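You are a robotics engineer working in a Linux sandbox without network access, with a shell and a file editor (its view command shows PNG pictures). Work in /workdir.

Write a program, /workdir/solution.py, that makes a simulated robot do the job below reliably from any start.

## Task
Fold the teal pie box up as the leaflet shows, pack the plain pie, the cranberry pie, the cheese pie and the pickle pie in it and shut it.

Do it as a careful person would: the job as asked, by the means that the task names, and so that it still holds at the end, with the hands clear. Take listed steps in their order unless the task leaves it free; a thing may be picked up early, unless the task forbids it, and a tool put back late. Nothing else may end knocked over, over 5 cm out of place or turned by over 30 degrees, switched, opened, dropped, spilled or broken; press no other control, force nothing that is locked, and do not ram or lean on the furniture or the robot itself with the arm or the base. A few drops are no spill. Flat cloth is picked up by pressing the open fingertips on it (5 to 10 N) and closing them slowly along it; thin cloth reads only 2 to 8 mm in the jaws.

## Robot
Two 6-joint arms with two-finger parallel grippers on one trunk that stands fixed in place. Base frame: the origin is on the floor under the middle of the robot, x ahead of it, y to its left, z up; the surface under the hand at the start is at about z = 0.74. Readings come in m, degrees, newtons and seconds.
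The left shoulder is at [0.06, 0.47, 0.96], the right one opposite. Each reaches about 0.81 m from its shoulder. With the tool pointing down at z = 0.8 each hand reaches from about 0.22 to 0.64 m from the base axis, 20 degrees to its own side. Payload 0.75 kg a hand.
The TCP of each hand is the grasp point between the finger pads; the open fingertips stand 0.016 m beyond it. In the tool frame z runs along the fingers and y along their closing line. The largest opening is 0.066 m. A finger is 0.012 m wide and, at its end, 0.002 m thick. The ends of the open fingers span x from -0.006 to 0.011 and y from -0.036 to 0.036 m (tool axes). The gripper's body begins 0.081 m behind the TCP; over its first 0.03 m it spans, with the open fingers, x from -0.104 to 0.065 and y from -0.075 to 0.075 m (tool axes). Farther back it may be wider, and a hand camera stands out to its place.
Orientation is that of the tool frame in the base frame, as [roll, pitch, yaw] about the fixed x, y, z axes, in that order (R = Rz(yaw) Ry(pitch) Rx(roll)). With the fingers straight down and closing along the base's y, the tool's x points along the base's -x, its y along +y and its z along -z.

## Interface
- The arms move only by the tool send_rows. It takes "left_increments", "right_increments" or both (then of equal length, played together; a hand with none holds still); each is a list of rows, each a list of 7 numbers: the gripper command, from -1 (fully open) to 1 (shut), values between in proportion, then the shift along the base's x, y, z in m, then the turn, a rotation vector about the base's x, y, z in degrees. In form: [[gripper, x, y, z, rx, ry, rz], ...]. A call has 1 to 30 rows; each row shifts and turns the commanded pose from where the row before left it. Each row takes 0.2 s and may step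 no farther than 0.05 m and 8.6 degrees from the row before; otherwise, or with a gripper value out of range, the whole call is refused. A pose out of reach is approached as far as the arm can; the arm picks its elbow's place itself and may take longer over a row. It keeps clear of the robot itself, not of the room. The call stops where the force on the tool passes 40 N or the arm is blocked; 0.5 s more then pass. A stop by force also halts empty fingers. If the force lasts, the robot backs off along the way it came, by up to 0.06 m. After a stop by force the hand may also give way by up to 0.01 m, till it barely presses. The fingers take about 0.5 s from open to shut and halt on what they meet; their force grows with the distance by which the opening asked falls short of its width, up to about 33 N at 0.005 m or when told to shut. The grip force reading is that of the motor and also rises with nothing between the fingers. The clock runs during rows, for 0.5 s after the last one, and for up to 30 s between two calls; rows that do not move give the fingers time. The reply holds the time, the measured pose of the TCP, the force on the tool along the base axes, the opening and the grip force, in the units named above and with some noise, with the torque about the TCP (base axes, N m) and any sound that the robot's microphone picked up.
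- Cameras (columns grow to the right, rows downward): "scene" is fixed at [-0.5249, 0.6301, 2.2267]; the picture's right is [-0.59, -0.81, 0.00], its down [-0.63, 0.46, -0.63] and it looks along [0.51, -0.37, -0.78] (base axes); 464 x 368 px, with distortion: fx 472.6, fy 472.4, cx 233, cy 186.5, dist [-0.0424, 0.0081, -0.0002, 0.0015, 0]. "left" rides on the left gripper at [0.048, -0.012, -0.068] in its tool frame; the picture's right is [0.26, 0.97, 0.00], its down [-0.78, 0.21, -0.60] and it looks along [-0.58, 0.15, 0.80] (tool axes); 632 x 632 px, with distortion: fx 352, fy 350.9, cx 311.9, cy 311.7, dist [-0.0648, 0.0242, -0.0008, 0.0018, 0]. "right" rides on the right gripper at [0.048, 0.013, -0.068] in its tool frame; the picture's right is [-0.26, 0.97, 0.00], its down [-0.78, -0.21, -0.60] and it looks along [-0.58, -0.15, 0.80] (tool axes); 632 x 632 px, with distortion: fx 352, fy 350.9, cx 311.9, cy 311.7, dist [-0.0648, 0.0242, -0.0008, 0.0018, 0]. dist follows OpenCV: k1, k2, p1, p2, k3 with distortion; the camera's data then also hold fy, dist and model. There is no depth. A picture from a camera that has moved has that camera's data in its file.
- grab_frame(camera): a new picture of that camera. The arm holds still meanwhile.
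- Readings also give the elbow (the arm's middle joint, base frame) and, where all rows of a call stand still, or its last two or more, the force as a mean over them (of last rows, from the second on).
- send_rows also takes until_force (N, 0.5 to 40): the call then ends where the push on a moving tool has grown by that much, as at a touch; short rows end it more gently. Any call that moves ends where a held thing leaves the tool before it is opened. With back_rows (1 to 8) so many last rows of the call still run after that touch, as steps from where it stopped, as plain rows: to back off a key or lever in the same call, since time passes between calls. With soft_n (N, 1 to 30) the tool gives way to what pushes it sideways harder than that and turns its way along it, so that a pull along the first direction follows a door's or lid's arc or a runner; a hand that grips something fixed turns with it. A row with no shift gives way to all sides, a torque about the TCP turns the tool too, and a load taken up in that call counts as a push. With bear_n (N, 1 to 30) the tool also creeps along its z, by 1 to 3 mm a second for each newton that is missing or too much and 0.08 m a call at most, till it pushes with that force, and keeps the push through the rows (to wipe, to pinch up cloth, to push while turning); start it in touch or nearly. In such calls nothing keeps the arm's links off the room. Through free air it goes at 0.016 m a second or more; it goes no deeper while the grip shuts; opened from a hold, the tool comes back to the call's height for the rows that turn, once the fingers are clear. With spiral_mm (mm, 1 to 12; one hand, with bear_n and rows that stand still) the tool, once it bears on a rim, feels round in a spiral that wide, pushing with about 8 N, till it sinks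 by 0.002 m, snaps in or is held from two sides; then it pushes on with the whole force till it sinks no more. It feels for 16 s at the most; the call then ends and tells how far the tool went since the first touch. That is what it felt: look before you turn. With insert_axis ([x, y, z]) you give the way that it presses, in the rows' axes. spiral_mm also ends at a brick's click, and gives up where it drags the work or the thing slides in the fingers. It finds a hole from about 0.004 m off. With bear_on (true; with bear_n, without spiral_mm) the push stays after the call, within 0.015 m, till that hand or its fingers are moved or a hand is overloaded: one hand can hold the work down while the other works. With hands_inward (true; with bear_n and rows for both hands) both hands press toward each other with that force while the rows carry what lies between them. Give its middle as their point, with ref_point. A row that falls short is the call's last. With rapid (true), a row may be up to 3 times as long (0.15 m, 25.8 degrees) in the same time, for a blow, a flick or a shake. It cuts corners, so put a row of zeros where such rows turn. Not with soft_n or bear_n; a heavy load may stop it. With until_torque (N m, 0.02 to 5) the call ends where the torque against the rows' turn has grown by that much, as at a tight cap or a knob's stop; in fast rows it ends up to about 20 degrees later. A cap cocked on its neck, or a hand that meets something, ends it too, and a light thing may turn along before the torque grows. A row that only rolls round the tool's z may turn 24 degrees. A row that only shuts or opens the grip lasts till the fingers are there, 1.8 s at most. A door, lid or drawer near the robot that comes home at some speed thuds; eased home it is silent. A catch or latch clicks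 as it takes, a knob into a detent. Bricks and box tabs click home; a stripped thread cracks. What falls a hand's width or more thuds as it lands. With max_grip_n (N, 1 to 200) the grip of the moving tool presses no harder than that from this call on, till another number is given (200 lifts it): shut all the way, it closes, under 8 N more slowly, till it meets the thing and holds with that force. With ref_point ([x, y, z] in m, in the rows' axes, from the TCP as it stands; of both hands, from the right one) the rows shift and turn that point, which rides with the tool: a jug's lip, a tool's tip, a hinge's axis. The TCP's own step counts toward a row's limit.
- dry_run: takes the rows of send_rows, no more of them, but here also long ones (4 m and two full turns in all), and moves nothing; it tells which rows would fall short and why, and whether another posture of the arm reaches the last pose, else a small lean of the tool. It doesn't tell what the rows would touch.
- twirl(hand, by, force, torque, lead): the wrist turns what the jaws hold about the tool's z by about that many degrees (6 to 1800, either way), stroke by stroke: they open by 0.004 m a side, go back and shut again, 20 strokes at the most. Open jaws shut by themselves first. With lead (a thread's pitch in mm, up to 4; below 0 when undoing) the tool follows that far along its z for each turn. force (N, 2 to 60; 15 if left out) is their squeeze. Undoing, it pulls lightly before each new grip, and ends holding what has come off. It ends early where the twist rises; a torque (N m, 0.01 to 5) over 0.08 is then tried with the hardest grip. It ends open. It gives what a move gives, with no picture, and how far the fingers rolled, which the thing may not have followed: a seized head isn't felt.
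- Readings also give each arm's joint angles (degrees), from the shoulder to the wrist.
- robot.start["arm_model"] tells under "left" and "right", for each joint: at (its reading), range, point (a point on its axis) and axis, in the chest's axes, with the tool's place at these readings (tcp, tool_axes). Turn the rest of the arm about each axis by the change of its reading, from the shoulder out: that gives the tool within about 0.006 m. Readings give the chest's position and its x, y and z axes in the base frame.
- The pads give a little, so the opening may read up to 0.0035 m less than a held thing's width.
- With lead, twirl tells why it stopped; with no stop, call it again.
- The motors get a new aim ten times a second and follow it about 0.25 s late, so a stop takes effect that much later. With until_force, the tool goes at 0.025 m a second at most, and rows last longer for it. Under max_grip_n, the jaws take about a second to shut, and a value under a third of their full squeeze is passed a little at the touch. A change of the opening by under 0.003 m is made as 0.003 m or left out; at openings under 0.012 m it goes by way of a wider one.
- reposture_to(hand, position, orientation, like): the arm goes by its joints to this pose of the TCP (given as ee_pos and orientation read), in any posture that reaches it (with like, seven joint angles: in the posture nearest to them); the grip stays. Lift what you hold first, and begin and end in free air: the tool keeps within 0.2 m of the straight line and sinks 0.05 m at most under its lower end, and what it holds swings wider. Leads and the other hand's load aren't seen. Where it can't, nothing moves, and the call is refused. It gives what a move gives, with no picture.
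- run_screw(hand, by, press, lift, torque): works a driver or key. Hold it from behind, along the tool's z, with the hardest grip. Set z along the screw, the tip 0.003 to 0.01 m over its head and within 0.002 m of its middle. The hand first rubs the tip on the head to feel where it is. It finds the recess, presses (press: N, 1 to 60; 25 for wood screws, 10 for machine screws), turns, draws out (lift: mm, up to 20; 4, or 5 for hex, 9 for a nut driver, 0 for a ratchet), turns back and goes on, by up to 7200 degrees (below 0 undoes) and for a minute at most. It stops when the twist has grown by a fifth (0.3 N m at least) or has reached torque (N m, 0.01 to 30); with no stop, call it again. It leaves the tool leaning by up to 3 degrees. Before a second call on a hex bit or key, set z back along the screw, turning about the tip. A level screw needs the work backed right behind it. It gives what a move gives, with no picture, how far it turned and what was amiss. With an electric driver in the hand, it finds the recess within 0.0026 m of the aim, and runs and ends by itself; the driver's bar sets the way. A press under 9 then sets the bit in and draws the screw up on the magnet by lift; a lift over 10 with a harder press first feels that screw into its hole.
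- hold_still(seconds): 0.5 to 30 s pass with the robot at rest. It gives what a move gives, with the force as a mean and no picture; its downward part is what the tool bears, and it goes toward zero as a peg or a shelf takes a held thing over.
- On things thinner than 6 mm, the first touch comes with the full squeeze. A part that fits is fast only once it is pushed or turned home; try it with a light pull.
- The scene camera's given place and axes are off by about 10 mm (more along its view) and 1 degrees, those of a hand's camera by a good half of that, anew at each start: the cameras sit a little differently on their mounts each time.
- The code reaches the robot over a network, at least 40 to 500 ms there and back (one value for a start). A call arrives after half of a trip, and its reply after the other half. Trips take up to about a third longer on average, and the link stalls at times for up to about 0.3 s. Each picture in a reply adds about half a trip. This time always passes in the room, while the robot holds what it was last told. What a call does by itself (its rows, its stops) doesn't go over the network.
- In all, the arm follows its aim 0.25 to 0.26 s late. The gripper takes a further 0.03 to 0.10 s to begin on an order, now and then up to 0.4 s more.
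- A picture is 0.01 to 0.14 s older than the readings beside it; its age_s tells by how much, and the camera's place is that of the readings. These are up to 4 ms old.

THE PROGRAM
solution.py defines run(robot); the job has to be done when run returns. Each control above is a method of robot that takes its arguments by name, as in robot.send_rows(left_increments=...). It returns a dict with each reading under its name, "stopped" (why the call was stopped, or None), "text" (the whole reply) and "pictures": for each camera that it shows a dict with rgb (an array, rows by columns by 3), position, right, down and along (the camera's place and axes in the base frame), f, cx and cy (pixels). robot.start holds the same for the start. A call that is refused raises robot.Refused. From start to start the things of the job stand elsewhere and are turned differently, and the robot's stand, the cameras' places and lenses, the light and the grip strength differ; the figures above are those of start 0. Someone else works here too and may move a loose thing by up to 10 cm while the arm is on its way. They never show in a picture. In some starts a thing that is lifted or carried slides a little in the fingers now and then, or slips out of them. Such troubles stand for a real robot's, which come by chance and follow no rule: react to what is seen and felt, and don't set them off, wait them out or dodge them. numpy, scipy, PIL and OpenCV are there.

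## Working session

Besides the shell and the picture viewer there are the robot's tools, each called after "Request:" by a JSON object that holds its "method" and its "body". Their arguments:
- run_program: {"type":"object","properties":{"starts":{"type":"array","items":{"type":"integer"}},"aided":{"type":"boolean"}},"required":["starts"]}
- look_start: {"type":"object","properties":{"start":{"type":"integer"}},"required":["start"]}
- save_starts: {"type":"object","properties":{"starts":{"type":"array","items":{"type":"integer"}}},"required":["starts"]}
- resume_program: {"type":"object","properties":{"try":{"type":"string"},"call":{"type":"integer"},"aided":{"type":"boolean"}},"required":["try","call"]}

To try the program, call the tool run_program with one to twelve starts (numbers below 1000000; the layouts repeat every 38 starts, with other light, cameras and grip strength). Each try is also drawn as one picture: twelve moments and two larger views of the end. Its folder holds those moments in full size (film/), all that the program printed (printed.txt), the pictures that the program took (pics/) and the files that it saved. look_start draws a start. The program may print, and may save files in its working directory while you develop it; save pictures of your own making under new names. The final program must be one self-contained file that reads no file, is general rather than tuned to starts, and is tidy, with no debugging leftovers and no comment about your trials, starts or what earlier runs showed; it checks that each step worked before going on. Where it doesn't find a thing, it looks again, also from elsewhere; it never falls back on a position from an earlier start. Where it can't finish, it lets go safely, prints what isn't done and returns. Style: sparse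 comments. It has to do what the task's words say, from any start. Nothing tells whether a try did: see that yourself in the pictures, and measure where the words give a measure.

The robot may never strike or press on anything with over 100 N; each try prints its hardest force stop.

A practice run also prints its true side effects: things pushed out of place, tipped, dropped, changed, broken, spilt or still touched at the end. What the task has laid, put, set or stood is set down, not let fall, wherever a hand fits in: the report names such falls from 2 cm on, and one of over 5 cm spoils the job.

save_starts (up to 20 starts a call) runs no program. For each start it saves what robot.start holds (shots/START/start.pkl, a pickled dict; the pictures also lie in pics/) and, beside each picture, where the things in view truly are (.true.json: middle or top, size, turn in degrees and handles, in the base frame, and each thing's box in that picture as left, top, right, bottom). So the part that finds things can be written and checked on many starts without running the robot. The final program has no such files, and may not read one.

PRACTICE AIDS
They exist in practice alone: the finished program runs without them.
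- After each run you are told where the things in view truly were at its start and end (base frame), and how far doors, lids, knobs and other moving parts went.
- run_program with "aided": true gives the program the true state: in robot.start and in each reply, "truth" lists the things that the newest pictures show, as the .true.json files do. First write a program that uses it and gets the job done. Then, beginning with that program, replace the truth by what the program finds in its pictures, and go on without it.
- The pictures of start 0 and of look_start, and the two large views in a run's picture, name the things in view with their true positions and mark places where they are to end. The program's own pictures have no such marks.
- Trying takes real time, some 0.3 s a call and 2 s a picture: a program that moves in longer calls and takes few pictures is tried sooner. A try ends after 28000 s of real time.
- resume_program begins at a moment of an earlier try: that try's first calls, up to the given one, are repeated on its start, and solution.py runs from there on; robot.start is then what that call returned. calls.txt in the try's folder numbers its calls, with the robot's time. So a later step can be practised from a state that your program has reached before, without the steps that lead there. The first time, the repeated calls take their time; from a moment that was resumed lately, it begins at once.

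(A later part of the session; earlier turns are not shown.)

```bash
cd /workdir && cat src/36_things.py src/38_room.py src/40_rig.py
```

```text
# ---------------------------------------------------------------- finding the leaflet and the pies

LEAFLET_LEAN = 29.5
# The teal drawings on the leaflet: across, up, half width, half height.
DRAWINGS = np.array([(154, 224, 43, 18), (54, 234, 40, 16), (-46, 234, 40, 16), (-149, 234, 43, 16), (153, 148, 41, 19), (54, 147, 42, 16),
                     (-43, 143, 25, 26), (-141, 142, 25, 30), (154, 58, 42, 27), (28, 58, 53, 34), (-123, 54, 40, 38)], float)
PIE_RADIUS, PIE_HEIGHT, PIE_TOP = 25.5, 32.0, TABLE + 35
PIES = ("plain", "cranberry", "cheese", "pickle")
TOPPINGS = np.array([(0.62, -0.55, 0.0), (1.15, 0.0, -0.8), (0.15, -0.7, 0.15), (0.6, -0.3, -1.2)])  # log r/g, log b/g, log brightness


def ring(count):
    angles = np.arange(count) * 360 / count
    return np.stack([cos(angles), sin(angles), 0 * angles], 1)


def shown(view, P):
    """Pixels of points, and whether the picture shows them."""
    u = view.project(P)
    seen = view.inside(u) & ((P - view.T[:3, 3]) @ view.T[:3, 2] > 30)
    return u, seen & (pick(view.hidden, u) == 0)


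def pick(image, u):
    return image[np.clip(u[..., 1] + 0.5, 0, image.shape[0] - 1).astype(int), np.clip(u[..., 0] + 0.5, 0, image.shape[1] - 1).astype(int)]


def lattice(*axes):
    return np.stack(np.meshgrid(*axes, indexing="ij"), -1).reshape(-1, len(axes))


def spread(places, points):
    """The points of a thing on the table for each of its places (x, y, yaw)."""
    c, s = cos(places[:, 2:]), sin(places[:, 2:])
    x, y, z = points.T
    return np.stack([places[:, :1] + c * x - s * y, places[:, 1:2] + s * x + c * y, TABLE + z + 0 * c], -1)


def find_leaflet(views):
    """The pose of the middle of the leaflet's foot; None if it is not made out."""
    flat = np.array([np.c_[np.zeros(8), d[:2] + k * ring(8)[:, :2] * d[2:]] for d in DRAWINGS for k in (0.55, 1.3)])
    points = flat.reshape(-1, 3) @ rot(Y * LEAFLET_LEAN).T

    def scores(places):
        total = 0
        for view in views:
            u, seen = shown(view, spread(places, points))
            ink = (pick(view.teal, u) / 0.18).clip(0, 1)
            ink, paper = (np.where(seen, a, 0).reshape(len(places), -1, 2, 8).mean(-1) for a in (ink, (1 - ink) * (pick(view.grey, u) > 70)))
            total = total + (ink[..., 0] * paper[..., 1]).sum(1)
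        return total

    places = lattice(np.arange(430, 850, 14.0), np.arange(-200, 480, 14.0), np.arange(-28, 29, 7.0))
    best = places[np.concatenate([scores(part) for part in np.array_split(places, 12)]).argmax()]
    for step in (4, 1.5):
        places = best + lattice(*[np.arange(-3, 4)] * 3) * [step, step, step / 3]
        best, score = places[scores(places).argmax()], scores(places).max()
    return pose((*best[:2], TABLE), rot(Z * best[2])) if score > 3.5 else None


def leaflet_blocks(T):
    return [block(T @ pose(R=rot(Y * LEAFLET_LEAN)), (-3, -214, 0), (60, 214, 312)), block(T, (60, -214, 0), (200, 214, 100))]


def warmth(view):
    return (view.colour[..., 0] - view.colour[..., 2]) / (view.grey + 15)


def pie_outline(view, p):
    """Points on the edge of a pie as the camera sees it, with their pixels and outward normals."""
    P = np.vstack([p + ring(40) * (PIE_RADIUS - 1.2), p + ring(40) * (PIE_RADIUS - 3) - Z * (PIE_HEIGHT - 3)])
    u = view.project(P)
    order = cv2.convexHull(u.astype(np.float32), returnPoints=False).ravel()
    P, u = P[order], u[order]
    n = unit(np.roll(u, -1, 0) - np.roll(u, 1, 0))[:, ::-1] * [1, -1]
    return P, u, n * np.sign(((u - u.mean(0)) * n).sum(1))[:, None]


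def fit_pie(view, p):
    """The middle of a pie's top from its outline, and the share of the outline that was found."""
    warm = cv2.GaussianBlur(warmth(view), (0, 0), 1).clip(0, 0.5)
    for reach in (9, 5, 3):
        P, u, n = pie_outline(view, p)
        J = np.stack([((view.project(P + e) - u) * n).sum(1) for e in (X, Y)], 1)
        scale = np.linalg.norm(J, axis=1).mean()
        k = np.linspace(-reach, reach, 31) * scale
        S = u[:, None] + n[:, None] * k[:, None]
        drop = sample(warm, S - n[:, None] * 2) - sample(warm, S + n[:, None] * 2)
        drop *= view.inside(S, 6) & (pick(view.hidden, S) == 0)
        offset, found, step = k[drop.argmax(1)], drop.max(1) > 0.12, np.zeros(2)
        for _ in range(4):
            w = found / (1 + ((offset - J @ step) / (0.4 * reach * scale)) ** 2)
            step = np.linalg.solve(J.T @ (J * w[:, None]) + 0.1 * np.eye(2), J.T @ (w * offset))
        p = p + [*step, 0]
    return p, (found & (np.abs(offset - J @ step) < 2.2 * scale)).mean()


def topping(view, p):
    """How unlike each of the four kinds a pie's top is."""
    top, rim = (sample3(view.colour, view.project(p - Z * 2 + np.vstack([ring(24) * r for r in radii]))) for radii in ((4, 8, 12), (21.5,)))
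    r, g, b = top.mean(0) + 3
    return np.linalg.norm(vec(np.log(r / g), np.log(b / g), np.log(top.mean() / np.median(rim.mean(1)))) - TOPPINGS, axis=1)


def sample3(image, u):
    return np.stack([sample(image[..., i], u) for i in range(3)], -1)


def find_pies(view, around, reach=230.0, level=PIE_TOP):
    """The pies that a picture shows near a point, each as the middle of its top and its unlikeness to each kind."""
    axis = np.arange(-reach, reach + 1, 3.0)
    grid = lattice(around[0] + axis, around[1] + axis, [level]).reshape(len(axis), -1, 3)
    u, seen = shown(view, grid)
    warm = np.where(seen, (pick(warmth(view), u) > 0.3) - 0.5, 0).astype(np.float32)
    r = np.hypot(*np.meshgrid(*[np.arange(-14, 15) * 3.0] * 2))
    rim, outside = (r > 10) & (r < 24), (r > 29) & (r < 40)
    score = cv2.filter2D(warm, -1, (rim / rim.sum() - 0.6 * outside / outside.sum()).astype(np.float32))
    pies = []
    while score.max() > 0.42 and len(pies) < 6:
        guess = grid[np.unravel_index(score.argmax(), score.shape)]
        score[np.linalg.norm(grid - guess, axis=-1) < 42] = 0
        p, share = fit_pie(view, guess)
        if share > 0.4:
            pies.append((p, topping(view, p)))
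    return pies
# ---------------------------------------------------------------- keeping clear

def chains(hand, Q):
    """The frames of the joints and of the TCP for many sets of joint angles at once."""
    Q = np.atleast_2d(Q)
    T, frames = np.tile(pose(SHOULDER[hand]), (len(Q), 1, 1)), []
    for j, (link, axis) in enumerate(zip(LINKS, JOINT_AXES)):
        a, b = (0, 1) if axis[2] else (2, 0)
        step = np.tile(pose(link), (len(Q), 1, 1))
        step[:, a, a] = step[:, b, b] = cos(Q[:, j])
        step[:, b, a], step[:, a, b] = sin(Q[:, j]), -sin(Q[:, j])
        T = T @ step
        frames.append(T)
    return np.stack(frames + [T @ pose(Z * FLANGE_TO_TCP)], 1)


def inverses(hand, T):
    """Joint angles for many TCP poses at once."""
    w = T[..., :3, 3] - WRIST_TO_TCP * T[..., :3, 2] - SHOULDER[hand]
    bend = np.degrees(np.arccos(np.clip(((w * w).sum(-1) - UPPER_ARM ** 2 - FOREARM ** 2) / (2 * UPPER_ARM * FOREARM), -1, 1)))
    q1, q3 = atan(w[..., 1], w[..., 0]), bend + atan(59.55, 300)
    q2 = atan(np.hypot(w[..., 0], w[..., 1]), w[..., 2]) - atan(FOREARM * sin(bend), UPPER_ARM + FOREARM * cos(bend)) - atan(59.55, 300)
    forearm = Rotation.from_euler("ZY", np.stack([q1, q2 + q3], -1).reshape(-1, 2), degrees=True).as_matrix()
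    W = forearm.reshape(*q1.shape, 3, 3).swapaxes(-1, -2) @ T[..., :3, :3]
    return np.stack([q1, q2, q3, atan(W[..., 1, 2], W[..., 0, 2]), atan(np.hypot(W[..., 0, 2], W[..., 1, 2]), W[..., 2, 2]),
                     atan(W[..., 2, 1], -W[..., 2, 0])], -1)


def poses(p, R):
    T = np.zeros((*np.broadcast_shapes(p.shape[:-1], R.shape[:-2]), 4, 4))
    T[..., :3, :3], T[..., :3, 3], T[..., 3, 3] = R, p, 1
    return T


def ease(Q):
    """Degrees left before a joint limit, the stretched elbow or the straight wrist."""
    return np.minimum(Q - vec(-175, -104, 24, -150, 15, -170), vec(175, 70, 178, 150, 126, 170) - Q).min(-1)


def finger_hull(depths):
    return np.array([(x, y, TIP_Z - d) for d in depths for x in (-1.7 - 0.362 * d, 7.9 + 0.206 * d)
                     for y in (0, TIP_THICK + 0.425 * min(d, 63))])


HULL, FINE_HULL = finger_hull((0, 5, 11, 17, 24, 32, 41, 51, 63, 78)), finger_hull(np.arange(0, 60, 0.7))


def finger_points(opening, fingers=(-1, 1), hull=HULL):
    """Points on the fingers' edges, in the tool frame."""
    return np.vstack([(hull + Y * opening / 2) * [1, s, 1] for s in fingers])


# frame, centre and radius of the balls that stand for the arm
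BALLS = [(1, (0, 0, z), 42) for z in (0, 75, 150, 225, 300)] + [(2, (0, 0, z), 38) for z in (0, 55, 110, 165, 220, 260, 300)] + [
    (6, (0, 0, -165), 36), (6, (0, 0, -128), 38), (6, (-80, 0, -108), 26), (6, (-48, 0, -122), 24), (6, (44, 0, -98), 23),
    (6, (48, 0, -74), 12)] + [(6, (0, y, -101), 21) for y in (-57, -29, 0, 29, 57)] + [
    (6, (x, y, -86), 5) for x in (-14, 14) for y in (-73, 73)] + [
    (6, (x, y, -88), 5) for x in (-99, -65, 62) for y in (-18, 18)]
BALL_FRAME, BALL_CENTRE, BALL_RADIUS = (np.array(c) for c in zip(*BALLS))
ON_HAND, BULKY = BALL_FRAME == 6, np.flatnonzero(BALL_RADIUS > 20)[9:]
COARSE = np.r_[3:len(BALLS), len(BALLS) + np.flatnonzero(np.tile(np.isin(TIP_Z - HULL[:, 2], (0, 24, 51, 78)), 2))]


def body(hand, Q, opening):
    """Centres and radii of the balls and finger points for each set of true joint angles."""
    tips = finger_points(opening)
    F = chains(hand, Q)[:, np.r_[BALL_FRAME, [6] * len(tips)]]
    return np.einsum("nkij,kj->nki", F[..., :3, :3], np.vstack([BALL_CENTRE, tips])) + F[..., :3, 3], \
        np.r_[BALL_RADIUS, np.zeros(len(tips))]


def block(T, low, high):
    """An obstacle: a box between two corners in the frame T."""
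    low, high = vec(*low), vec(*high)
    return inv(T @ pose((low + high) / 2)), (high - low) / 2


def panel_blocks(carton, skip=()):
    return [block(T, (*outline.min(0), -CARD / 2), (*outline.max(0), CARD / 2))
            for (name, T), outline in zip(carton.frames().items(), OUTLINES) if name not in skip and name[:3] != "tab"]


def gap_to_blocks(P, radius, blocks):
    gap = np.full(P.shape[:-1], np.inf)
    for T, half in blocks:
        d = np.abs(apply(T, P)) - half
        gap = np.minimum(gap, np.linalg.norm(np.maximum(d, 0), axis=-1) + np.minimum(d.max(-1), 0))
    return gap - radius


def gap_between(P, radius, others, other_radius):
    d2 = (P * P).sum(-1)[..., None] + (others * others).sum(-1) - 2 * P @ others.T
    return (np.sqrt(np.maximum(d2, 0)) - other_radius).min(-1) - radius


PLATFORM = block(np.eye(4), (-400, -700, 0), (177, 700, 840))
# ---------------------------------------------------------------- the arms

FRICTION, LOAD_FRICTION = vec(0.15, 0.21, 0.26, 0.2, 0.17, 0.18), vec(0, 0.08, 0.065, 0, 0, 0)
SAG = vec(0, 0.146, 0.143, 0.6, 0.4, 0)
STIFFNESS = vec(1.05, 6.0, 4.5, 0.8, 1.4, 0.4)  # N m a degree
NO_FORCE = np.zeros(3)
ROUND = np.array([(cos(a), sin(a), 0) for a in range(0, 360, 30)])
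MASSES = ((1, vec(20, 0, 200), 0.8), (2, vec(0, 0, 120), 0.4), (3, vec(0, 0, 60), 0.4), (4, vec(0, 0, 50), 0.2),
          (5, vec(-10, 0, -10), 0.6))
ARM_SD = np.r_[1.0, 1.0, 1.0, 2.5, 2.5, 2.5, 0.12, 0.2, 0.4, 0.4]


def gravity_torque(hand, q):
    """What the arm's weight puts on joints 2 to 5, in N m."""
    frames = chain(hand, q)
    torque = np.zeros(6)
    for link, centre, mass in MASSES:
        p = apply(frames[link], centre)
        for j in range(1, link + 1):
            r, axis = p - frames[j][:3, 3], frames[j][:3, :3] @ JOINT_AXES[j]
            torque[j] += mass * 9.81e-3 * (r[0] * axis[1] - r[1] * axis[0])
    return torque[1:5]


def lead(hand, q, lean):
    """How far the command has to be ahead of the joints, given the way (-1 to 1) each one last moved."""
    load = np.r_[0, gravity_torque(hand, q), 0]
    return lean * (FRICTION + LOAD_FRICTION * np.abs(load)) - SAG * load


def joint_error(errors, torque):
    return errors[:6] + np.r_[0, errors[6:] * torque, 0]


def strain_of(hand, q, point, push):
    """How far the joints yield when a point of the tool gives a push."""
    lever = forward(hand, q)[:3, :3] @ point
    return jacobian(hand, q).T @ np.r_[push, np.cross(lever, push)] / 1000 / STIFFNESS


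def fingertip(opening, finger=0):
    """The end of a finger's pad (finger 1 or -1) or the point midway between the two (0), in the tool frame."""
    return vec(TIP_X, finger * opening / 2, TIP_Z)


class Arm:
    """One arm: its readings, its command and what is known of its errors. Poses are true ones unless called read."""

    def __init__(self, hand, reply):
        self.hand = hand
        self.errors, self.mount, self.finger = np.zeros(10), NOMINAL_MOUNT[hand], 0
        self.update(reply)
        self.aimed, self.lean, self.strain, self.grip, self.push = self.joints, np.zeros(6), np.zeros(6), MAX_OPEN, NO_FORCE
        self.command = self.joints + 0.75 * lead(hand, self.joints, 0)

    def update(self, reply):
        h = self.hand
        self.read = pose(np.asarray(reply[h + "_ee_pos"]) * 1000,
                         Rotation.from_euler("xyz", reply[h + "_orientation"], degrees=True).as_matrix())
        self.joints = inverse(h, self.read, np.delete(reply[h + "_joint angles"], 2) * JOINT_SIGN[h])
        self.opening = reply[h + "_grip_width"] * 1000
        self.force = np.asarray(reply[h + "_force"], float)

    def error_at(self, q):
        return joint_error(self.errors, gravity_torque(self.hand, q))

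    def pose_at(self, q):
        return forward(self.hand, q + self.error_at(q))

    def joints_for(self, T, near=None):
        q = inverse(self.hand, T, near)
        return q - self.error_at(q)

    @property
    def T(self):
        return self.pose_at(self.joints)

    @property
    def goal(self):
        return self.pose_at(self.aimed)

    def tip(self, finger=0):
        return apply(self.T, fingertip(self.opening, finger))

    @property
    def lag(self):
        """How far the working fingertip is short of where it was sent."""
        return apply(self.goal - self.T, fingertip(self.grip, self.finger))

    def cover(self, view, own):
        """Marks what this arm hides in a picture."""
        for finger in (-1, 1):
            view.hide(apply(self.T, finger_points(self.opening, (finger,))), 5 if own else 9)
        if not own:
            centres, radii = body(self.hand, self.joints + self.error_at(self.joints), self.opening)
            for centre, radius in zip(centres[0, :len(BALLS)], radii):
                view.hide(centre + (radius + 4) * ROUND @ view.T[:3, :3].T, 3)

    def give(self, way):
        """How many mm the fingertip yields in a direction for each newton along it."""
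        strain = strain_of(self.hand, self.joints, fingertip(self.grip, self.finger), way)
        return 1000 * np.radians(strain @ (strain * STIFFNESS))

    def row(self, q, grip, push):
        """The next row towards joint angles q, leading each joint by its friction, its sag and the push it is to give."""
        strain = strain_of(self.hand, q, fingertip(grip, self.finger), push)
        self.lean = np.clip(self.lean + (q - self.aimed + 0.25 * (strain - self.strain)) / 0.06, -1, 1)
        A = forward(self.hand, self.command)
        self.aimed, self.grip, self.push, self.strain = q, grip, push, strain
        self.command = q + lead(self.hand, q, self.lean) + strain
        B = forward(self.hand, self.command)
        return [float(v) for v in (np.clip(1 - 2 * grip / MAX_OPEN, -1, 1), *(B[:3, 3] - A[:3, 3]) / 1000,
                                   *rotvec(B[:3, :3] @ A[:3, :3].T))]

    def recount(self):
        """In free air: takes what is believed of the command from where the joints came to rest."""
        self.aimed, self.strain = self.joints, np.zeros(6)
        self.command = self.joints + lead(self.hand, self.joints, self.lean)


class Rig:
    """Both arms and the cameras."""

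    def __init__(self, robot):
        self.robot = robot
        self.arms = {h: Arm(h, robot.start) for h in HANDS}
        self.heard = ""

    def __getitem__(self, hand):
        return self.arms[hand]

    def take(self, reply):
        for arm in self.arms.values():
            arm.update(reply)
        self.heard += " ".join(line for line in reply["text"].splitlines() if "sound" in line or "heard" in line)
        if reply["stopped"]:
            for arm in self.arms.values():
                arm.lean, arm.push = np.zeros(6), NO_FORCE
                arm.recount()
        return reply["stopped"]

    def play(self, tracks, carrying=False, **options):
        """Plays lists of (joint angles, opening, push), one item a row, on one or both arms."""
        for hand, arm in self.arms.items():
            if hand not in tracks and arm.lean.any() and not arm.push.any():
                arm.lean = np.zeros(6)
                tracks = tracks | {hand: [(arm.aimed, arm.grip, NO_FORCE)]}
        count = max(map(len, tracks.values()))
        tracks = {h: t + t[-1:] * (count - len(t)) for h, t in tracks.items()}
        done = 0
        while done < count:
            rows, items = {h + "_increments": [] for h in tracks}, []
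            while done < count and len(items) < 28:
                steps = [vec(*self[h].row(*t[done])) for h, t in tracks.items()]
                parts = min(int(max(max(np.linalg.norm(r[1:4]) / 0.04, np.linalg.norm(r[4:]) / 8) for r in steps)) + 1, 3)
                for listed, r in zip(rows.values(), steps):
                    listed += [np.r_[r[0], r[1:] / parts].tolist()] * parts
                items, done = items + [done] * parts, done + 1
            stopped = self.take(self.robot.send_rows(**rows, **options))
            if stopped and (carrying or "left the tool" not in stopped):
                raise Stopped(stopped)
            row = re.search(r"row (\d+)", stopped or "")
            if row:
                done = items[min(max(int(row[1]) - 1, 1), len(items) - 1)] + (len(set(items)) == 1)

    def track(self, hand, stops, grip=None, step=6.0, turn=3.0, start=None):
        """Rows along straight lines through the stops, each a pose or a pose and a push (N)."""
        arm = self[hand]
        grip = arm.grip if grip is None else grip
        q, _, F = start or (arm.aimed, grip, arm.push)
        A, track = arm.pose_at(q) @ pose(Z * TIP_Z), []
        for stop in stops:
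            B, G = stop if isinstance(stop, tuple) else (stop, NO_FORCE)
            B = B @ pose(Z * TIP_Z)
            count = int(np.ceil(max(np.linalg.norm((B - A)[:3, 3]) / step, np.linalg.norm(rotvec(B @ inv(A))) / turn,
                                    np.linalg.norm(G - F) / 5, 1e-3)))
            for t in np.arange(1, count + 1) / count:
                q = arm.joints_for(blend(A, B, t) @ pose(-Z * TIP_Z), q)
                track.append((q, grip, F + (G - F) * t))
            A, F = B, G
        return track

    def swing(self, hand, stations, grip=None, step=4.0):
        """Rows along straight lines in joint space."""
        arm = self[hand]
        grip = arm.grip if grip is None else grip
        a, track = arm.aimed, []
        for b in stations:
            far = np.linalg.norm(forward(hand, b)[:3, 3] - forward(hand, a)[:3, 3])
            turn = np.linalg.norm(rotvec(forward(hand, b) @ inv(forward(hand, a))))
            count = int(np.ceil(max(np.abs((b - a) * [1.3, 1.3, 1, 0.7, 0.8, 0.7]).max(), far / 7, turn * 0.7, 1e-3) / step))
            track += [(a + (b - a) * k / count, grip, NO_FORCE) for k in range(1, count + 1)]
            a = b
        before = track[-2][0] if len(track) > 1 else arm.aimed
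        return track[:-1] + [(before + (a - before) * t, grip, NO_FORCE) for t in (0.6, 0.9, 1)]

    def move(self, hand, poses, grip=None, step=6.0, turn=3.0, **options):
        self.play({hand: self.track(hand, poses, grip, step, turn)}, **options)

    def grip(self, hand, opening, rows=2, **options):
        self.play({hand: [(self[hand].aimed, opening, self[hand].push)] * rows}, **options)

    def look(self, camera):
        view = View(self.robot.grab_frame(camera=camera)["pictures"][camera])
        if camera in HANDS:
            view.T = self[camera].T @ self[camera].mount
        for arm in self.arms.values():
            arm.cover(view, arm.hand == camera)
        return view


def solve_arms(sightings, mounts, carton):
    """Joint errors, camera mounts and the blank's place that best explain the sightings (hand, joints, pose, covariance)."""
    floor = np.diag(vec(0.4, 0.4, 0.4, 0.07, 0.07, 0.07) ** 2)
    torques = [gravity_torque(h, q) for h, q, _, _ in sightings]
    roots = [np.linalg.cholesky(np.linalg.inv(cov + floor)).T for _, _, _, cov in sightings]

    def parts(x):
        arms = {h: (x[16 * i:16 * i + 10], x[16 * i + 10:16 * i + 16]) for i, h in enumerate(HANDS)}
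        return arms, pose(carton.T[:3, 3] + [x[32], x[33], 0], rot(Z * x[34]) @ carton.T[:3, :3])

    def misses(x):
        arms, B = parts(x)
        out = []
        for (h, q, relative, _), torque, root in zip(sightings, torques, roots):
            seen, told = B @ relative, forward(h, q + joint_error(arms[h][0], torque)) @ mounted(h, arms[h][1])
            out.append(root @ np.r_[seen[:3, 3] - told[:3, 3], rotvec(seen[:3, :3] @ told[:3, :3].T)])
        priors = [np.r_[arms[h][0] / ARM_SD, np.linalg.cholesky(mounts[h][1]).T @ (arms[h][1] - mounts[h][0])] for h in HANDS]
        return np.concatenate(out + priors + [x[32:] / 100])

    x = np.r_[np.zeros(10), mounts["left"][0], np.zeros(10), mounts["right"][0], 0, 0, 0]
    n = 6 * len(sightings)
    for attempt in range(6):
        r = misses(x)
        J = np.stack([(misses(x + 1e-3 * e) - r) / 1e-3 for e in np.eye(len(x))], 1)
        w = np.ones(len(r))
        if attempt > 1:
            w[:n] = np.repeat(1 / (1 + (r[:n].reshape(-1, 6) ** 2).sum(1) / 30), 6)
        x -= np.linalg.solve(J.T @ (J * w[:, None]), J.T @ (w * r))
    arms, B = parts(x)
    return arms, Carton(B[0, 3], B[1, 3], atan(B[1, 0], B[0, 0])), np.linalg.norm(misses(x)[:n].reshape(-1, 6), axis=1)
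```

```bash
cd /workdir && cat src/50_survey.py src/60_stroke.py
```

```text
# ---------------------------------------------------------------- getting about

PARK = vec(0, -25, 108, 0, 80, 0)
ORIENTATIONS = np.array([aim(slant(heading, tilt), vec(cos(spin), sin(spin), 0)) for tilt in range(0, 57, 7)
                         for heading in np.linspace(0, 360, 1 + int(45 * sin(tilt)), endpoint=False)
                         for spin in range(0, 360, 12)])
SIGHT = unit(vec(-0.3, 0, 0.95))  # the middle of what a hand's camera sees past its fingers, in the tool frame


class Cell(Rig):
    """The arms and what they know of the room."""

    def __init__(self, robot):
        super().__init__(robot)
        self.random = np.random.default_rng(0)
        self.box, self.fixtures = None, [PLATFORM]

    def other(self, hand):
        return HANDS[hand == "left"]

    def clearance(self, hand, Q, opening=None, blocks=None, partner=None, table=True):
        """For each set of joint readings, the least gap to the room, the carton and the other arm."""
        arm, mate = self[hand], self[self.other(hand)]
        Q = np.atleast_2d(Q)
        P, radius = body(hand, Q + arm.error_at(Q[len(Q) // 2]), arm.grip if opening is None else opening)
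        blocks = self.fixtures + panel_blocks(self.box) if blocks is None else blocks
        q = mate.aimed if partner is None else partner
        others, other_radius = body(mate.hand, q + mate.error_at(q), mate.grip)
        gap = np.minimum(gap_to_blocks(P[:, 2:], radius[2:], blocks), P[:, 2:, 2] - radius[2:] - table * TABLE).min(1)
        return np.minimum(gap, gap_between(P, radius, others[0], other_radius).min(1) - 15)

    def route(self, hand, goal, margin=25.0):
        """Stations in joint space that lead to the goal in free air."""
        start = self[hand].aimed
        ends = self.clearance(hand, [start, goal])
        tcp = chains(hand, [start, goal])[:, 6, :3, 3]

        def free(a, b):
            Q = np.linspace(a, b, int(np.abs(b - a).max() / 1.5) + 3)
            away = np.linalg.norm(chains(hand, Q)[:, 6, None, :3, 3] - tcp, axis=-1)
            need = np.minimum(margin, (ends - 2 + 0.15 * away).min(1))
            return all((self.clearance(hand, Q[k::3]) >= need[k::3]).all() for k in range(3))

        if free(start, goal):
            return [goal]
        arm = self[hand]
        trees = [[(start, [start])], [(goal, [goal])]]
        for attempt in range(400):
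            grown, rest = trees[attempt % 2], trees[1 - attempt % 2]
            q, path = grown[self.random.integers(len(grown))]
            lift = self.random.normal([0, 0, 50], [20, 20, 30] if attempt < 40 else 50)
            if attempt < 12 or self.random.random() < 0.6:
                new = arm.joints_for(pose(lift) @ arm.pose_at(q) @ pose(-Z * self.random.uniform(0, 60)), q)
            else:
                new = q + (PARK - q) * self.random.random(6) * 0.6
            if joint_margin(new) < min(1, joint_margin(q)) or not free(q, new):
                continue
            grown.append((new, path + [new]))
            for q, tail in sorted(rest, key=lambda node: np.abs(node[0] - new).max())[:2]:
                if free(new, q):
                    path = (path + [new] + tail[::-1])[::-1 if attempt % 2 else 1]
                    stations, i = [], 0
                    while i < len(path) - 1:
                        i = next((j for j in range(len(path) - 1, i + 1, -1) if free(path[i], path[j])), i + 1)
                        stations.append(path[i])
                    return stations
        raise Trouble(f"no free way for the {hand} arm")

    def go(self, hand, goal, grip=None, margin=25.0):
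        arm = self[hand]
        self.play({hand: self.swing(hand, self.route(hand, goal, margin), grip)})
        for _ in range(3):
            if np.linalg.norm(arm.lag) < 2.5:
                break
            arm.recount()
            self.play({hand: self.swing(hand, [goal])})

    def park(self, hand):
        self.go(hand, PARK)

    def vantages(self, hand, target, distance, cost, count=1, margin=35.0):
        """Joint angles from which the hand's camera sees a point, best first by cost(lines of sight) and by the way there."""
        arm, mate, R = self[hand], self[self.other(hand)], ORIENTATIONS
        sights = R @ SIGHT
        eyes = target - sights * distance
        Q = inverses(hand, poses(eyes - R @ arm.mount[:3, 3], R)) - arm.errors[:6]
        costs = cost(sights) + (np.abs(Q - arm.aimed) * [1.3, 1.3, 1, 0.7, 0.8, 0.5]).max(1) / 100
        order = np.argsort(costs)
        order = order[(ease(Q) > 8)[order]]
        others, radius = body(mate.hand, mate.aimed, mate.grip)
        found = []
        for chunk in np.array_split(order, len(order) // 60 + 1)[:25]:
            if len(chunk) == 0 or len(found) >= count:
                break
            line = eyes[chunk, None] + sights[chunk, None] * np.linspace(0, distance - 40, 8)[:, None]
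            free = (self.clearance(hand, Q[chunk], MAX_OPEN) > margin) & (gap_between(line, 0, others[0], radius).min(1) > 15)
            for i in chunk[free]:
                if all(sights[i] @ sights[j] < 0.95 for j in found):
                    found.append(i)
        return list(Q[found[:count]])

    def look_at(self, hand, target, distance, sight=-Z):
        """A picture of a point, seen as nearly along a line of sight as the arm can; None if it cannot."""
        for q in self.vantages(hand, target, distance, lambda sights: 12 * (1 - sights @ unit(sight))):
            self.go(hand, q, MAX_OPEN)
            return self.look(hand)
        return None

    def viewpoints(self, hand, count):
        """Joint angles from which the hand's camera sees the blank, chosen to tell the most about the arm's errors."""
        arm, options = self[hand], []
        outward = atan(*(self.box.T[:3, 3] - SHOULDER[hand])[1::-1])
        for _ in range(4000):
            spin = self.random.uniform(-180, 180)
            R = aim(slant(outward + self.random.normal(0, 70), self.random.uniform(0, 55)), vec(cos(spin), sin(spin), 0))
            sight = R @ unit(vec(-0.3, 0, 0.95))
            target = self.box.at(self.random.uniform(-50, 50), self.random.uniform(-90, 130), 0)
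            T = pose(target - sight * self.random.uniform(190, 330) - R @ arm.mount[:3, 3], R)
            q = inverse(hand, T)
            if sight[2] < -0.6 and joint_margin(q) > 8 and abs(q[5]) < 140 and abs(q[3]) < 80 and q[4] > 20:
                options.append(q)
            if len(options) >= 150:
                break
        options = np.array(options).reshape(-1, 6)
        options = list(options[self.clearance(hand, options, partner=PARK) > 55])
        effects = []
        for q in options:
            J = np.radians(jacobian(hand, q)) / vec(1, 1, 1, 0.004, 0.004, 0.004)[:, None]
            effects.append(np.c_[J, J[:, 1:5] * gravity_torque(hand, q)])
        cov, chosen = np.diag(ARM_SD ** 2), []
        for _ in range(count):
            gains = [cov @ E.T @ np.linalg.solve(E @ cov @ E.T + np.eye(6), E @ cov) for E in effects]
            spread = sum(E[:3].T @ E[:3] for E in effects)
            best = int(np.argmax([np.trace(G @ spread) * all(q is not p for p in chosen) for G, q in zip(gains, options)]))
            cov = cov - gains[best]
            chosen.append(options[best])
        tour = [arm.aimed]
        while chosen:
            tour.append(chosen.pop(int(np.argmin([np.abs(q - tour[-1]).max() for q in chosen]))))
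        return tour[1:]

    def survey(self):
        """Finds the blank and, from pictures of it, the errors of both arms."""
        first = {name: View(picture) for name, picture in self.robot.start["pictures"].items()}
        guess = blank_guesses(sum(table_map(v) for v in first.values()), np.arange(-180, 180, 4.0), 1)[0]
        self.box = Carton(*guess[1:])
        self.fixtures = [PLATFORM, block(np.eye(4), (500, -700, 0), (900, 700, 1000))]
        sightings, mounts = [], {}
        for hand in HANDS:
            views = [first[hand]]
            for q in self.viewpoints(hand, 6):
                self.go(hand, q, margin=45)
                views.append(self.look(hand))
                seen = sight_blank(views[-1], self.box.yaw + np.arange(-12, 13, 4.0))
                if seen:
                    relative, carton, info = seen
                    sightings.append((hand, self[hand].joints, relative, info["cov"][-6:, -6:]))
            mounts[hand] = fit_mount(hand, views)
            self.go(hand, PARK, margin=45)
        arms, self.box, misses = solve_arms(sightings, mounts, self.box)
        for hand, (errors, mount) in arms.items():
            self[hand].errors, self[hand].mount = errors, mounted(hand, mount)
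        self.fixtures = [PLATFORM]
        return misses
# ---------------------------------------------------------------- planning strokes

# The tool's pose, its opening, the force it gives, the carton's shape and the way in which the pushed panel goes.
Stop = namedtuple("Stop", "T opening push box way", defaults=[Z])
Plan = namedtuple("Plan", "cost hand finger stops hold")  # stops(box) gives the stroke; hold is the other hand's pose on the box
HOLDS = np.array([rot(Z * spin) @ rot(Y * tilt) @ aim(-Z, X) for spin in range(0, 360, 15) for tilt in range(-48, 49, 12)])
HOLD_FORCE, ARMS_APART = 20.0, 20.0


def standing(R, opening, finger, p):
    """The tool's pose with the lowest corner of a finger (or, for 0, the point between the two) at p."""
    points = finger_points(opening, (finger,) if finger else (-1, 1)) @ R.T
    t = R @ (fingertip(opening, finger) - X * TIP_WIDTH / 2 * np.clip(5 * R[2, 0], -1, 1))
    return pose(p - vec(t[0], t[1], points[:, 2].min()), R)


def touching(box, name, u, v, R, opening, finger, gap=0.0):
    """The tool's pose with a fingertip over the point (u, v) of a panel, so that the finger just meets its outer face."""
    F = box.frames()[name]
    T = pose(apply(F, vec(u, v, 0)) - R @ fingertip(opening, finger), R)
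    P = apply(inv(F) @ T, finger_points(opening, (finger,) if finger else (-1, 1), FINE_HULL))
    lines = EDGE_LINES[NAMES.index(name)]
    over = (P[:, :2] @ lines[:, :2].T + lines[:, 2] < 0.3).all(1)
    return pose(-F[:3, 2] * (P[over, 2].max(initial=0) + CARD / 2 + gap)) @ T


def shifted(T, d):
    return pose(d) @ T


class Planner(Cell):
    """Chooses how the hands stand for a stroke, and plays it."""

    def __init__(self, robot):
        super().__init__(robot)
        self.holding = {}

    def reachable(self, hand, points, cost, opening=0.0, finger=0, orientations=ORIENTATIONS):
        """(cost, orientation) for those tool orientations with which a fingertip gets to all the points."""
        R = orientations[np.isfinite(cost)]
        T = poses(np.array(points)[:, None] - R @ fingertip(opening, finger), R)
        room = ease(inverses(hand, T) - self[hand].errors[:6]).min(0)
        bulk = np.einsum("...ij,kj->...ki", T[..., :3, :3], BALL_CENTRE[ON_HAND]) + T[..., None, :3, 3]
        free = gap_to_blocks(bulk, BALL_RADIUS[ON_HAND], self.fixtures).min((0, 2)) > 5
        cost = cost[np.isfinite(cost)] + 6 / np.maximum(room, 1)
        return [(k, r) for k, r, ok in zip(cost, R, free & (room > 2)) if ok]

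    def joints_along(self, hand, stops):
        Q = inverses(hand, np.array([s.T for s in stops]))
        smooth = np.abs(np.diff(Q, axis=0)).max(initial=0) < 90
        return Q if smooth and ease(Q - self[hand].error_at(Q[len(Q) // 2])).min() > 2 else None

    def room_along(self, hand, Q, stops, touched):
        """The least gap, beyond what is needed, between the arm and all that it is not to touch on its way."""
        least, n = np.inf, len(BALLS) - 2
        for q, stop in zip(Q, stops):
            P, radius = body(hand, q, stop.opening)
            P, radius = P[0, 2:], radius[2:]
            least = min(least, gap_to_blocks(P, radius, self.fixtures).min() - 7, (P[:n, 2] - radius[:n]).min() - TABLE - 6,
                        gap_to_blocks(P[:n], radius[:n], panel_blocks(stop.box)).min() - 5,
                        gap_to_blocks(P[n:], 0, panel_blocks(stop.box, touched)).min() - 3)
            if least < 0:
                break
        return least

    def hold_options(self, hand, spots):
        """Ways to press the carton on the table with both open fingertips, best first, as (cost, pose in the box frame)."""
        options = []
        for k, spot in spots:
            points = [self.box.at(*spot, CARD), self.box.at(*spot, 50)]
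            options += [(c, inv(self.box.T) @ standing(R, MAX_OPEN, 0, points[0]))
                        for c, R in self.reachable(hand, points, k + 0.3 * (1 + HOLDS[:, 2, 2]), MAX_OPEN, 0, HOLDS)]
        options.sort(key=lambda o: o[0])
        now = self.holding.get(hand)
        if now is not None:
            options[:0] = [(k / 2, now) for k, spot in spots if np.linalg.norm(apply(now, fingertip(0))[:2] - spot) < 8][:1]
        return options

    def holder_for(self, hand, Q, stops, finger, holds):
        """The first of the holds (cost, pose, body) that keeps clear of the working arm and of the raised panels."""
        swept = [(body(hand, q, s.opening), 0) for q, s in zip(Q, stops)]
        swept += [(body(hand, q + strain_of(hand, q, fingertip(s.opening, finger), s.push), s.opening), 17)
                  for q, s in list(zip(Q, stops))[::2] if s.push.any()]
        P, r = np.array([p[0] for (p, _), _ in swept]), np.array([r - less for (_, r), less in swept])
        radius, few = swept[0][0][1], np.linspace(0, len(Q) - 1, 4).astype(int)
        raised = list({T.round(1).tobytes(): (T, half) for s in stops for T, half in panel_blocks(s.box, s.box.lying())}.values())
        bodies = holds[2]
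        index = np.flatnonzero(gap_between(bodies[:, BULKY], radius[BULKY], P[few][:, BULKY].reshape(-1, 3),
                                           r[few][:, BULKY].ravel()).min(1) > ARMS_APART)
        for chunk in np.array_split(index, len(index) // 25 + 1):
            chunk = chunk[gap_between(bodies[chunk][:, COARSE], radius[COARSE], P[:, COARSE].reshape(-1, 3),
                                      r[:, COARSE].ravel()).min(1, initial=np.inf) > ARMS_APART]
            chunk = chunk[gap_to_blocks(bodies[chunk], radius, raised).min(1, initial=np.inf) > 8]
            if len(chunk):
                return holds[0][chunk[0]], holds[1][chunk[0]]
        return None

    def choose(self, hand, options, touched, spots=None, tries=14, beat=np.inf):
        """The best of the strokes (cost, finger, stops) that fits, with a place for the other hand to hold the carton."""
        mate, n, holds, best, tried = self.other(hand), len(BALLS), None, None, []
        for cost, finger, make in sorted(options, key=lambda o: o[0])[:8 * tries]:
            if cost >= beat or len(tried) >= tries:
                break
            stops = make(self.box)
            T = stops[len(stops) // 2].T
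            if any(np.abs((T - other)[:3] / [0.2, 0.2, 0.2, 20]).max() < 1 for other in tried):
                continue
            Q = self.joints_along(hand, stops)
            room = -1 if Q is None else self.room_along(hand, Q, stops, touched)
            if room < 0:
                continue
            tried.append(T)
            cost, hold = cost + 2 / (room + 2) + 4 / max(ease(Q).min(), 2), None
            if spots:
                if holds is None:
                    found = self.hold_options(mate, spots)
                    if not found:
                        return None
                    bodies, radius = body(mate, inverses(mate, np.array([self.box.T @ T for _, T in found])), MAX_OPEN)
                    fits = np.flatnonzero((gap_to_blocks(bodies[:, 2:], radius[2:], self.fixtures).min(1) > 8) &
                                          ((bodies[:, :n, 2] - radius[:n]).min(1) > TABLE + 8))
                    holds = [found[i][0] for i in fits], [found[i][1] for i in fits], bodies[fits]
                extra, hold = self.holder_for(hand, Q, stops, finger, holds) or (np.inf, None)
                cost += extra
            if cost < beat:
                best, beat = Plan(cost, hand, finger, make, hold), cost
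        return best

    def best_of(self, groups):
        """The best plan over groups of (hand, options, touched, spots); None if there is none."""
        best = None
        for group in sorted((g for g in groups if g[1]), key=lambda g: min(o[0] for o in g[1])):
            best = self.choose(*group, beat=best.cost if best else np.inf) or best
        return best

    def let_go(self, hand):
        if self.holding.pop(hand, None) is not None:
            self.move(hand, [self[hand].T, shifted(self[hand].T, Z * 12), shifted(self[hand].T, Z * 45)], step=8)

    def arrange(self, goals):
        """Brings one or both hands to (pose, opening) through free air, getting the other arm out of the way if need be."""
        joints = {h: self[h].joints_for(T) for h, (T, _) in goals.items()}
        order = list(goals)
        if len(order) == 2 and self.clearance(order[0], joints[order[0]], blocks=[])[0] < 25:
            order.reverse()
        for hand in order:
            mate = self.other(hand)
            if mate not in self.holding and self.clearance(hand, joints[hand], blocks=[], table=False)[0] < 4:
                self.park(mate)
            self.go(hand, joints[hand], goals[hand][1], margin=20)

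    def press_down(self, hand, hold, force=HOLD_FORCE):
        T = self.box.T @ hold
        self[hand].finger = 0
        self.move(hand, [shifted(T, Z * 8), T, (T, -Z * force)], step=6)
        self.holding[hand] = hold

    def take_up(self, plan):
        """Sets the holding hand down and brings the working hand to the start of its stroke."""
        hand, mate, first = plan.hand, self.other(plan.hand), plan.stops(self.box)[0]
        self.let_go(hand)
        if plan.hold is None or plan.hold is not self.holding.get(mate):
            self.let_go(mate)
        if plan.hold is not None and mate not in self.holding:
            self.arrange({mate: (shifted(self.box.T @ plan.hold, Z * 45), MAX_OPEN), hand: (first.T, first.opening)})
            self.press_down(mate, plan.hold)
        else:
            self.arrange({hand: (first.T, first.opening)})
        self[hand].finger = plan.finger

    def stroke(self, hand, stops, step=5.0, turn=3.0, **options):
        """Plays the stops, while a holding hand pushes back."""
        track, start = [], None
        for stop in stops:
            track += self.track(hand, [(stop.T, stop.push)], stop.opening, step, turn, start)
            start = track[-1]
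        tracks, mate = {hand: track}, self[self.other(hand)]
        if mate.hand in self.holding:
            tracks[mate.hand] = [(mate.aimed, mate.grip, -Z * HOLD_FORCE - 0.6 * push * [1, 1, 0]) for _, _, push in track]
        self.play(tracks, **options)

    def drive(self, hand, stops, step=4.0, follow=False):
        """Pushes through the stops, aiming farther or less far as the finger lags or leads. False if it slipped off."""
        arm, extra, deeper = self[hand], 0.0, 0.0
        for stop in stops:
            across = unit(stop.push - (stop.push @ stop.way) * stop.way) * follow
            self.stroke(hand, [stop._replace(T=shifted(stop.T, extra * stop.way + deeper * across))], step=step)
            lag = arm.lag - extra * stop.way
            self.trace(hand, f"extra {extra:.1f} along {lag @ stop.way:.1f} deeper {deeper:.1f}")
            if lag @ stop.way < -22 or np.linalg.norm(lag) > 26:
                return False
            give = arm.give(stop.way)
            extra = np.clip(extra + 0.7 * lag @ stop.way, -give * max(stop.push @ stop.way, 0), min(7 * give + 4, 24))
            deeper = np.clip(deeper - 0.8 * lag @ across, -4, 10)
        return True

    def pause(self, seconds):
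        for part in np.diff(np.r_[np.arange(0, seconds, 30), seconds]):
            self.take(self.robot.hold_still(seconds=max(float(part), 0.5)))

    def slide_box(self, target):
        """Drags the carton to a pose with two fingertips pressed on its floor. False if no hand can."""
        way = [blend(self.box.T, target, t) for t in np.linspace(0, 1, 5)]
        force = -12 * Z + 3.6 * unit(target[:3, 3] - self.box.T[:3, 3])

        def stops(box, hold):
            shapes = [box.moved(T) for T in way]
            return [Stop(shifted(way[0] @ hold, Z * 45), MAX_OPEN, NO_FORCE, box)] + \
                [Stop(b.T @ hold, MAX_OPEN, force, b) for b in shapes] + \
                [Stop(shifted(target @ hold, Z * 45), MAX_OPEN, NO_FORCE, shapes[-1])]

        spots = [(np.hypot(x, y) / 100, vec(x, y)) for x in (-30, 0, 30) for y in (-40, 0, 40)]
        plans = [self.choose(h, [(k, 0, lambda box, hold=hold: stops(box, hold)) for k, hold in self.hold_options(h, spots)],
                             self.box.lying()) for h in HANDS]
        plan = min(filter(None, plans), key=lambda p: p.cost, default=None)
        if plan is None:
            return False
        self.take_up(plan)
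        hand, path = plan.hand, plan.stops(self.box)
        mate = self.other(hand)
        if self.clearance(hand, self.joints_along(hand, path), blocks=[], table=False).min() < 10 or \
                min(self.clearance(mate, self[mate].aimed, blocks=panel_blocks(s.box), table=False)[0] for s in path) < 15:
            self.park(mate)
        self.press_down(hand, inv(self.box.T) @ path[1].T, 12)
        self.stroke(hand, path[1:-1], step=6, turn=1.5)
        self.box = path[-1].box
        self.let_go(hand)
        self.observe(hand)
        return True
```

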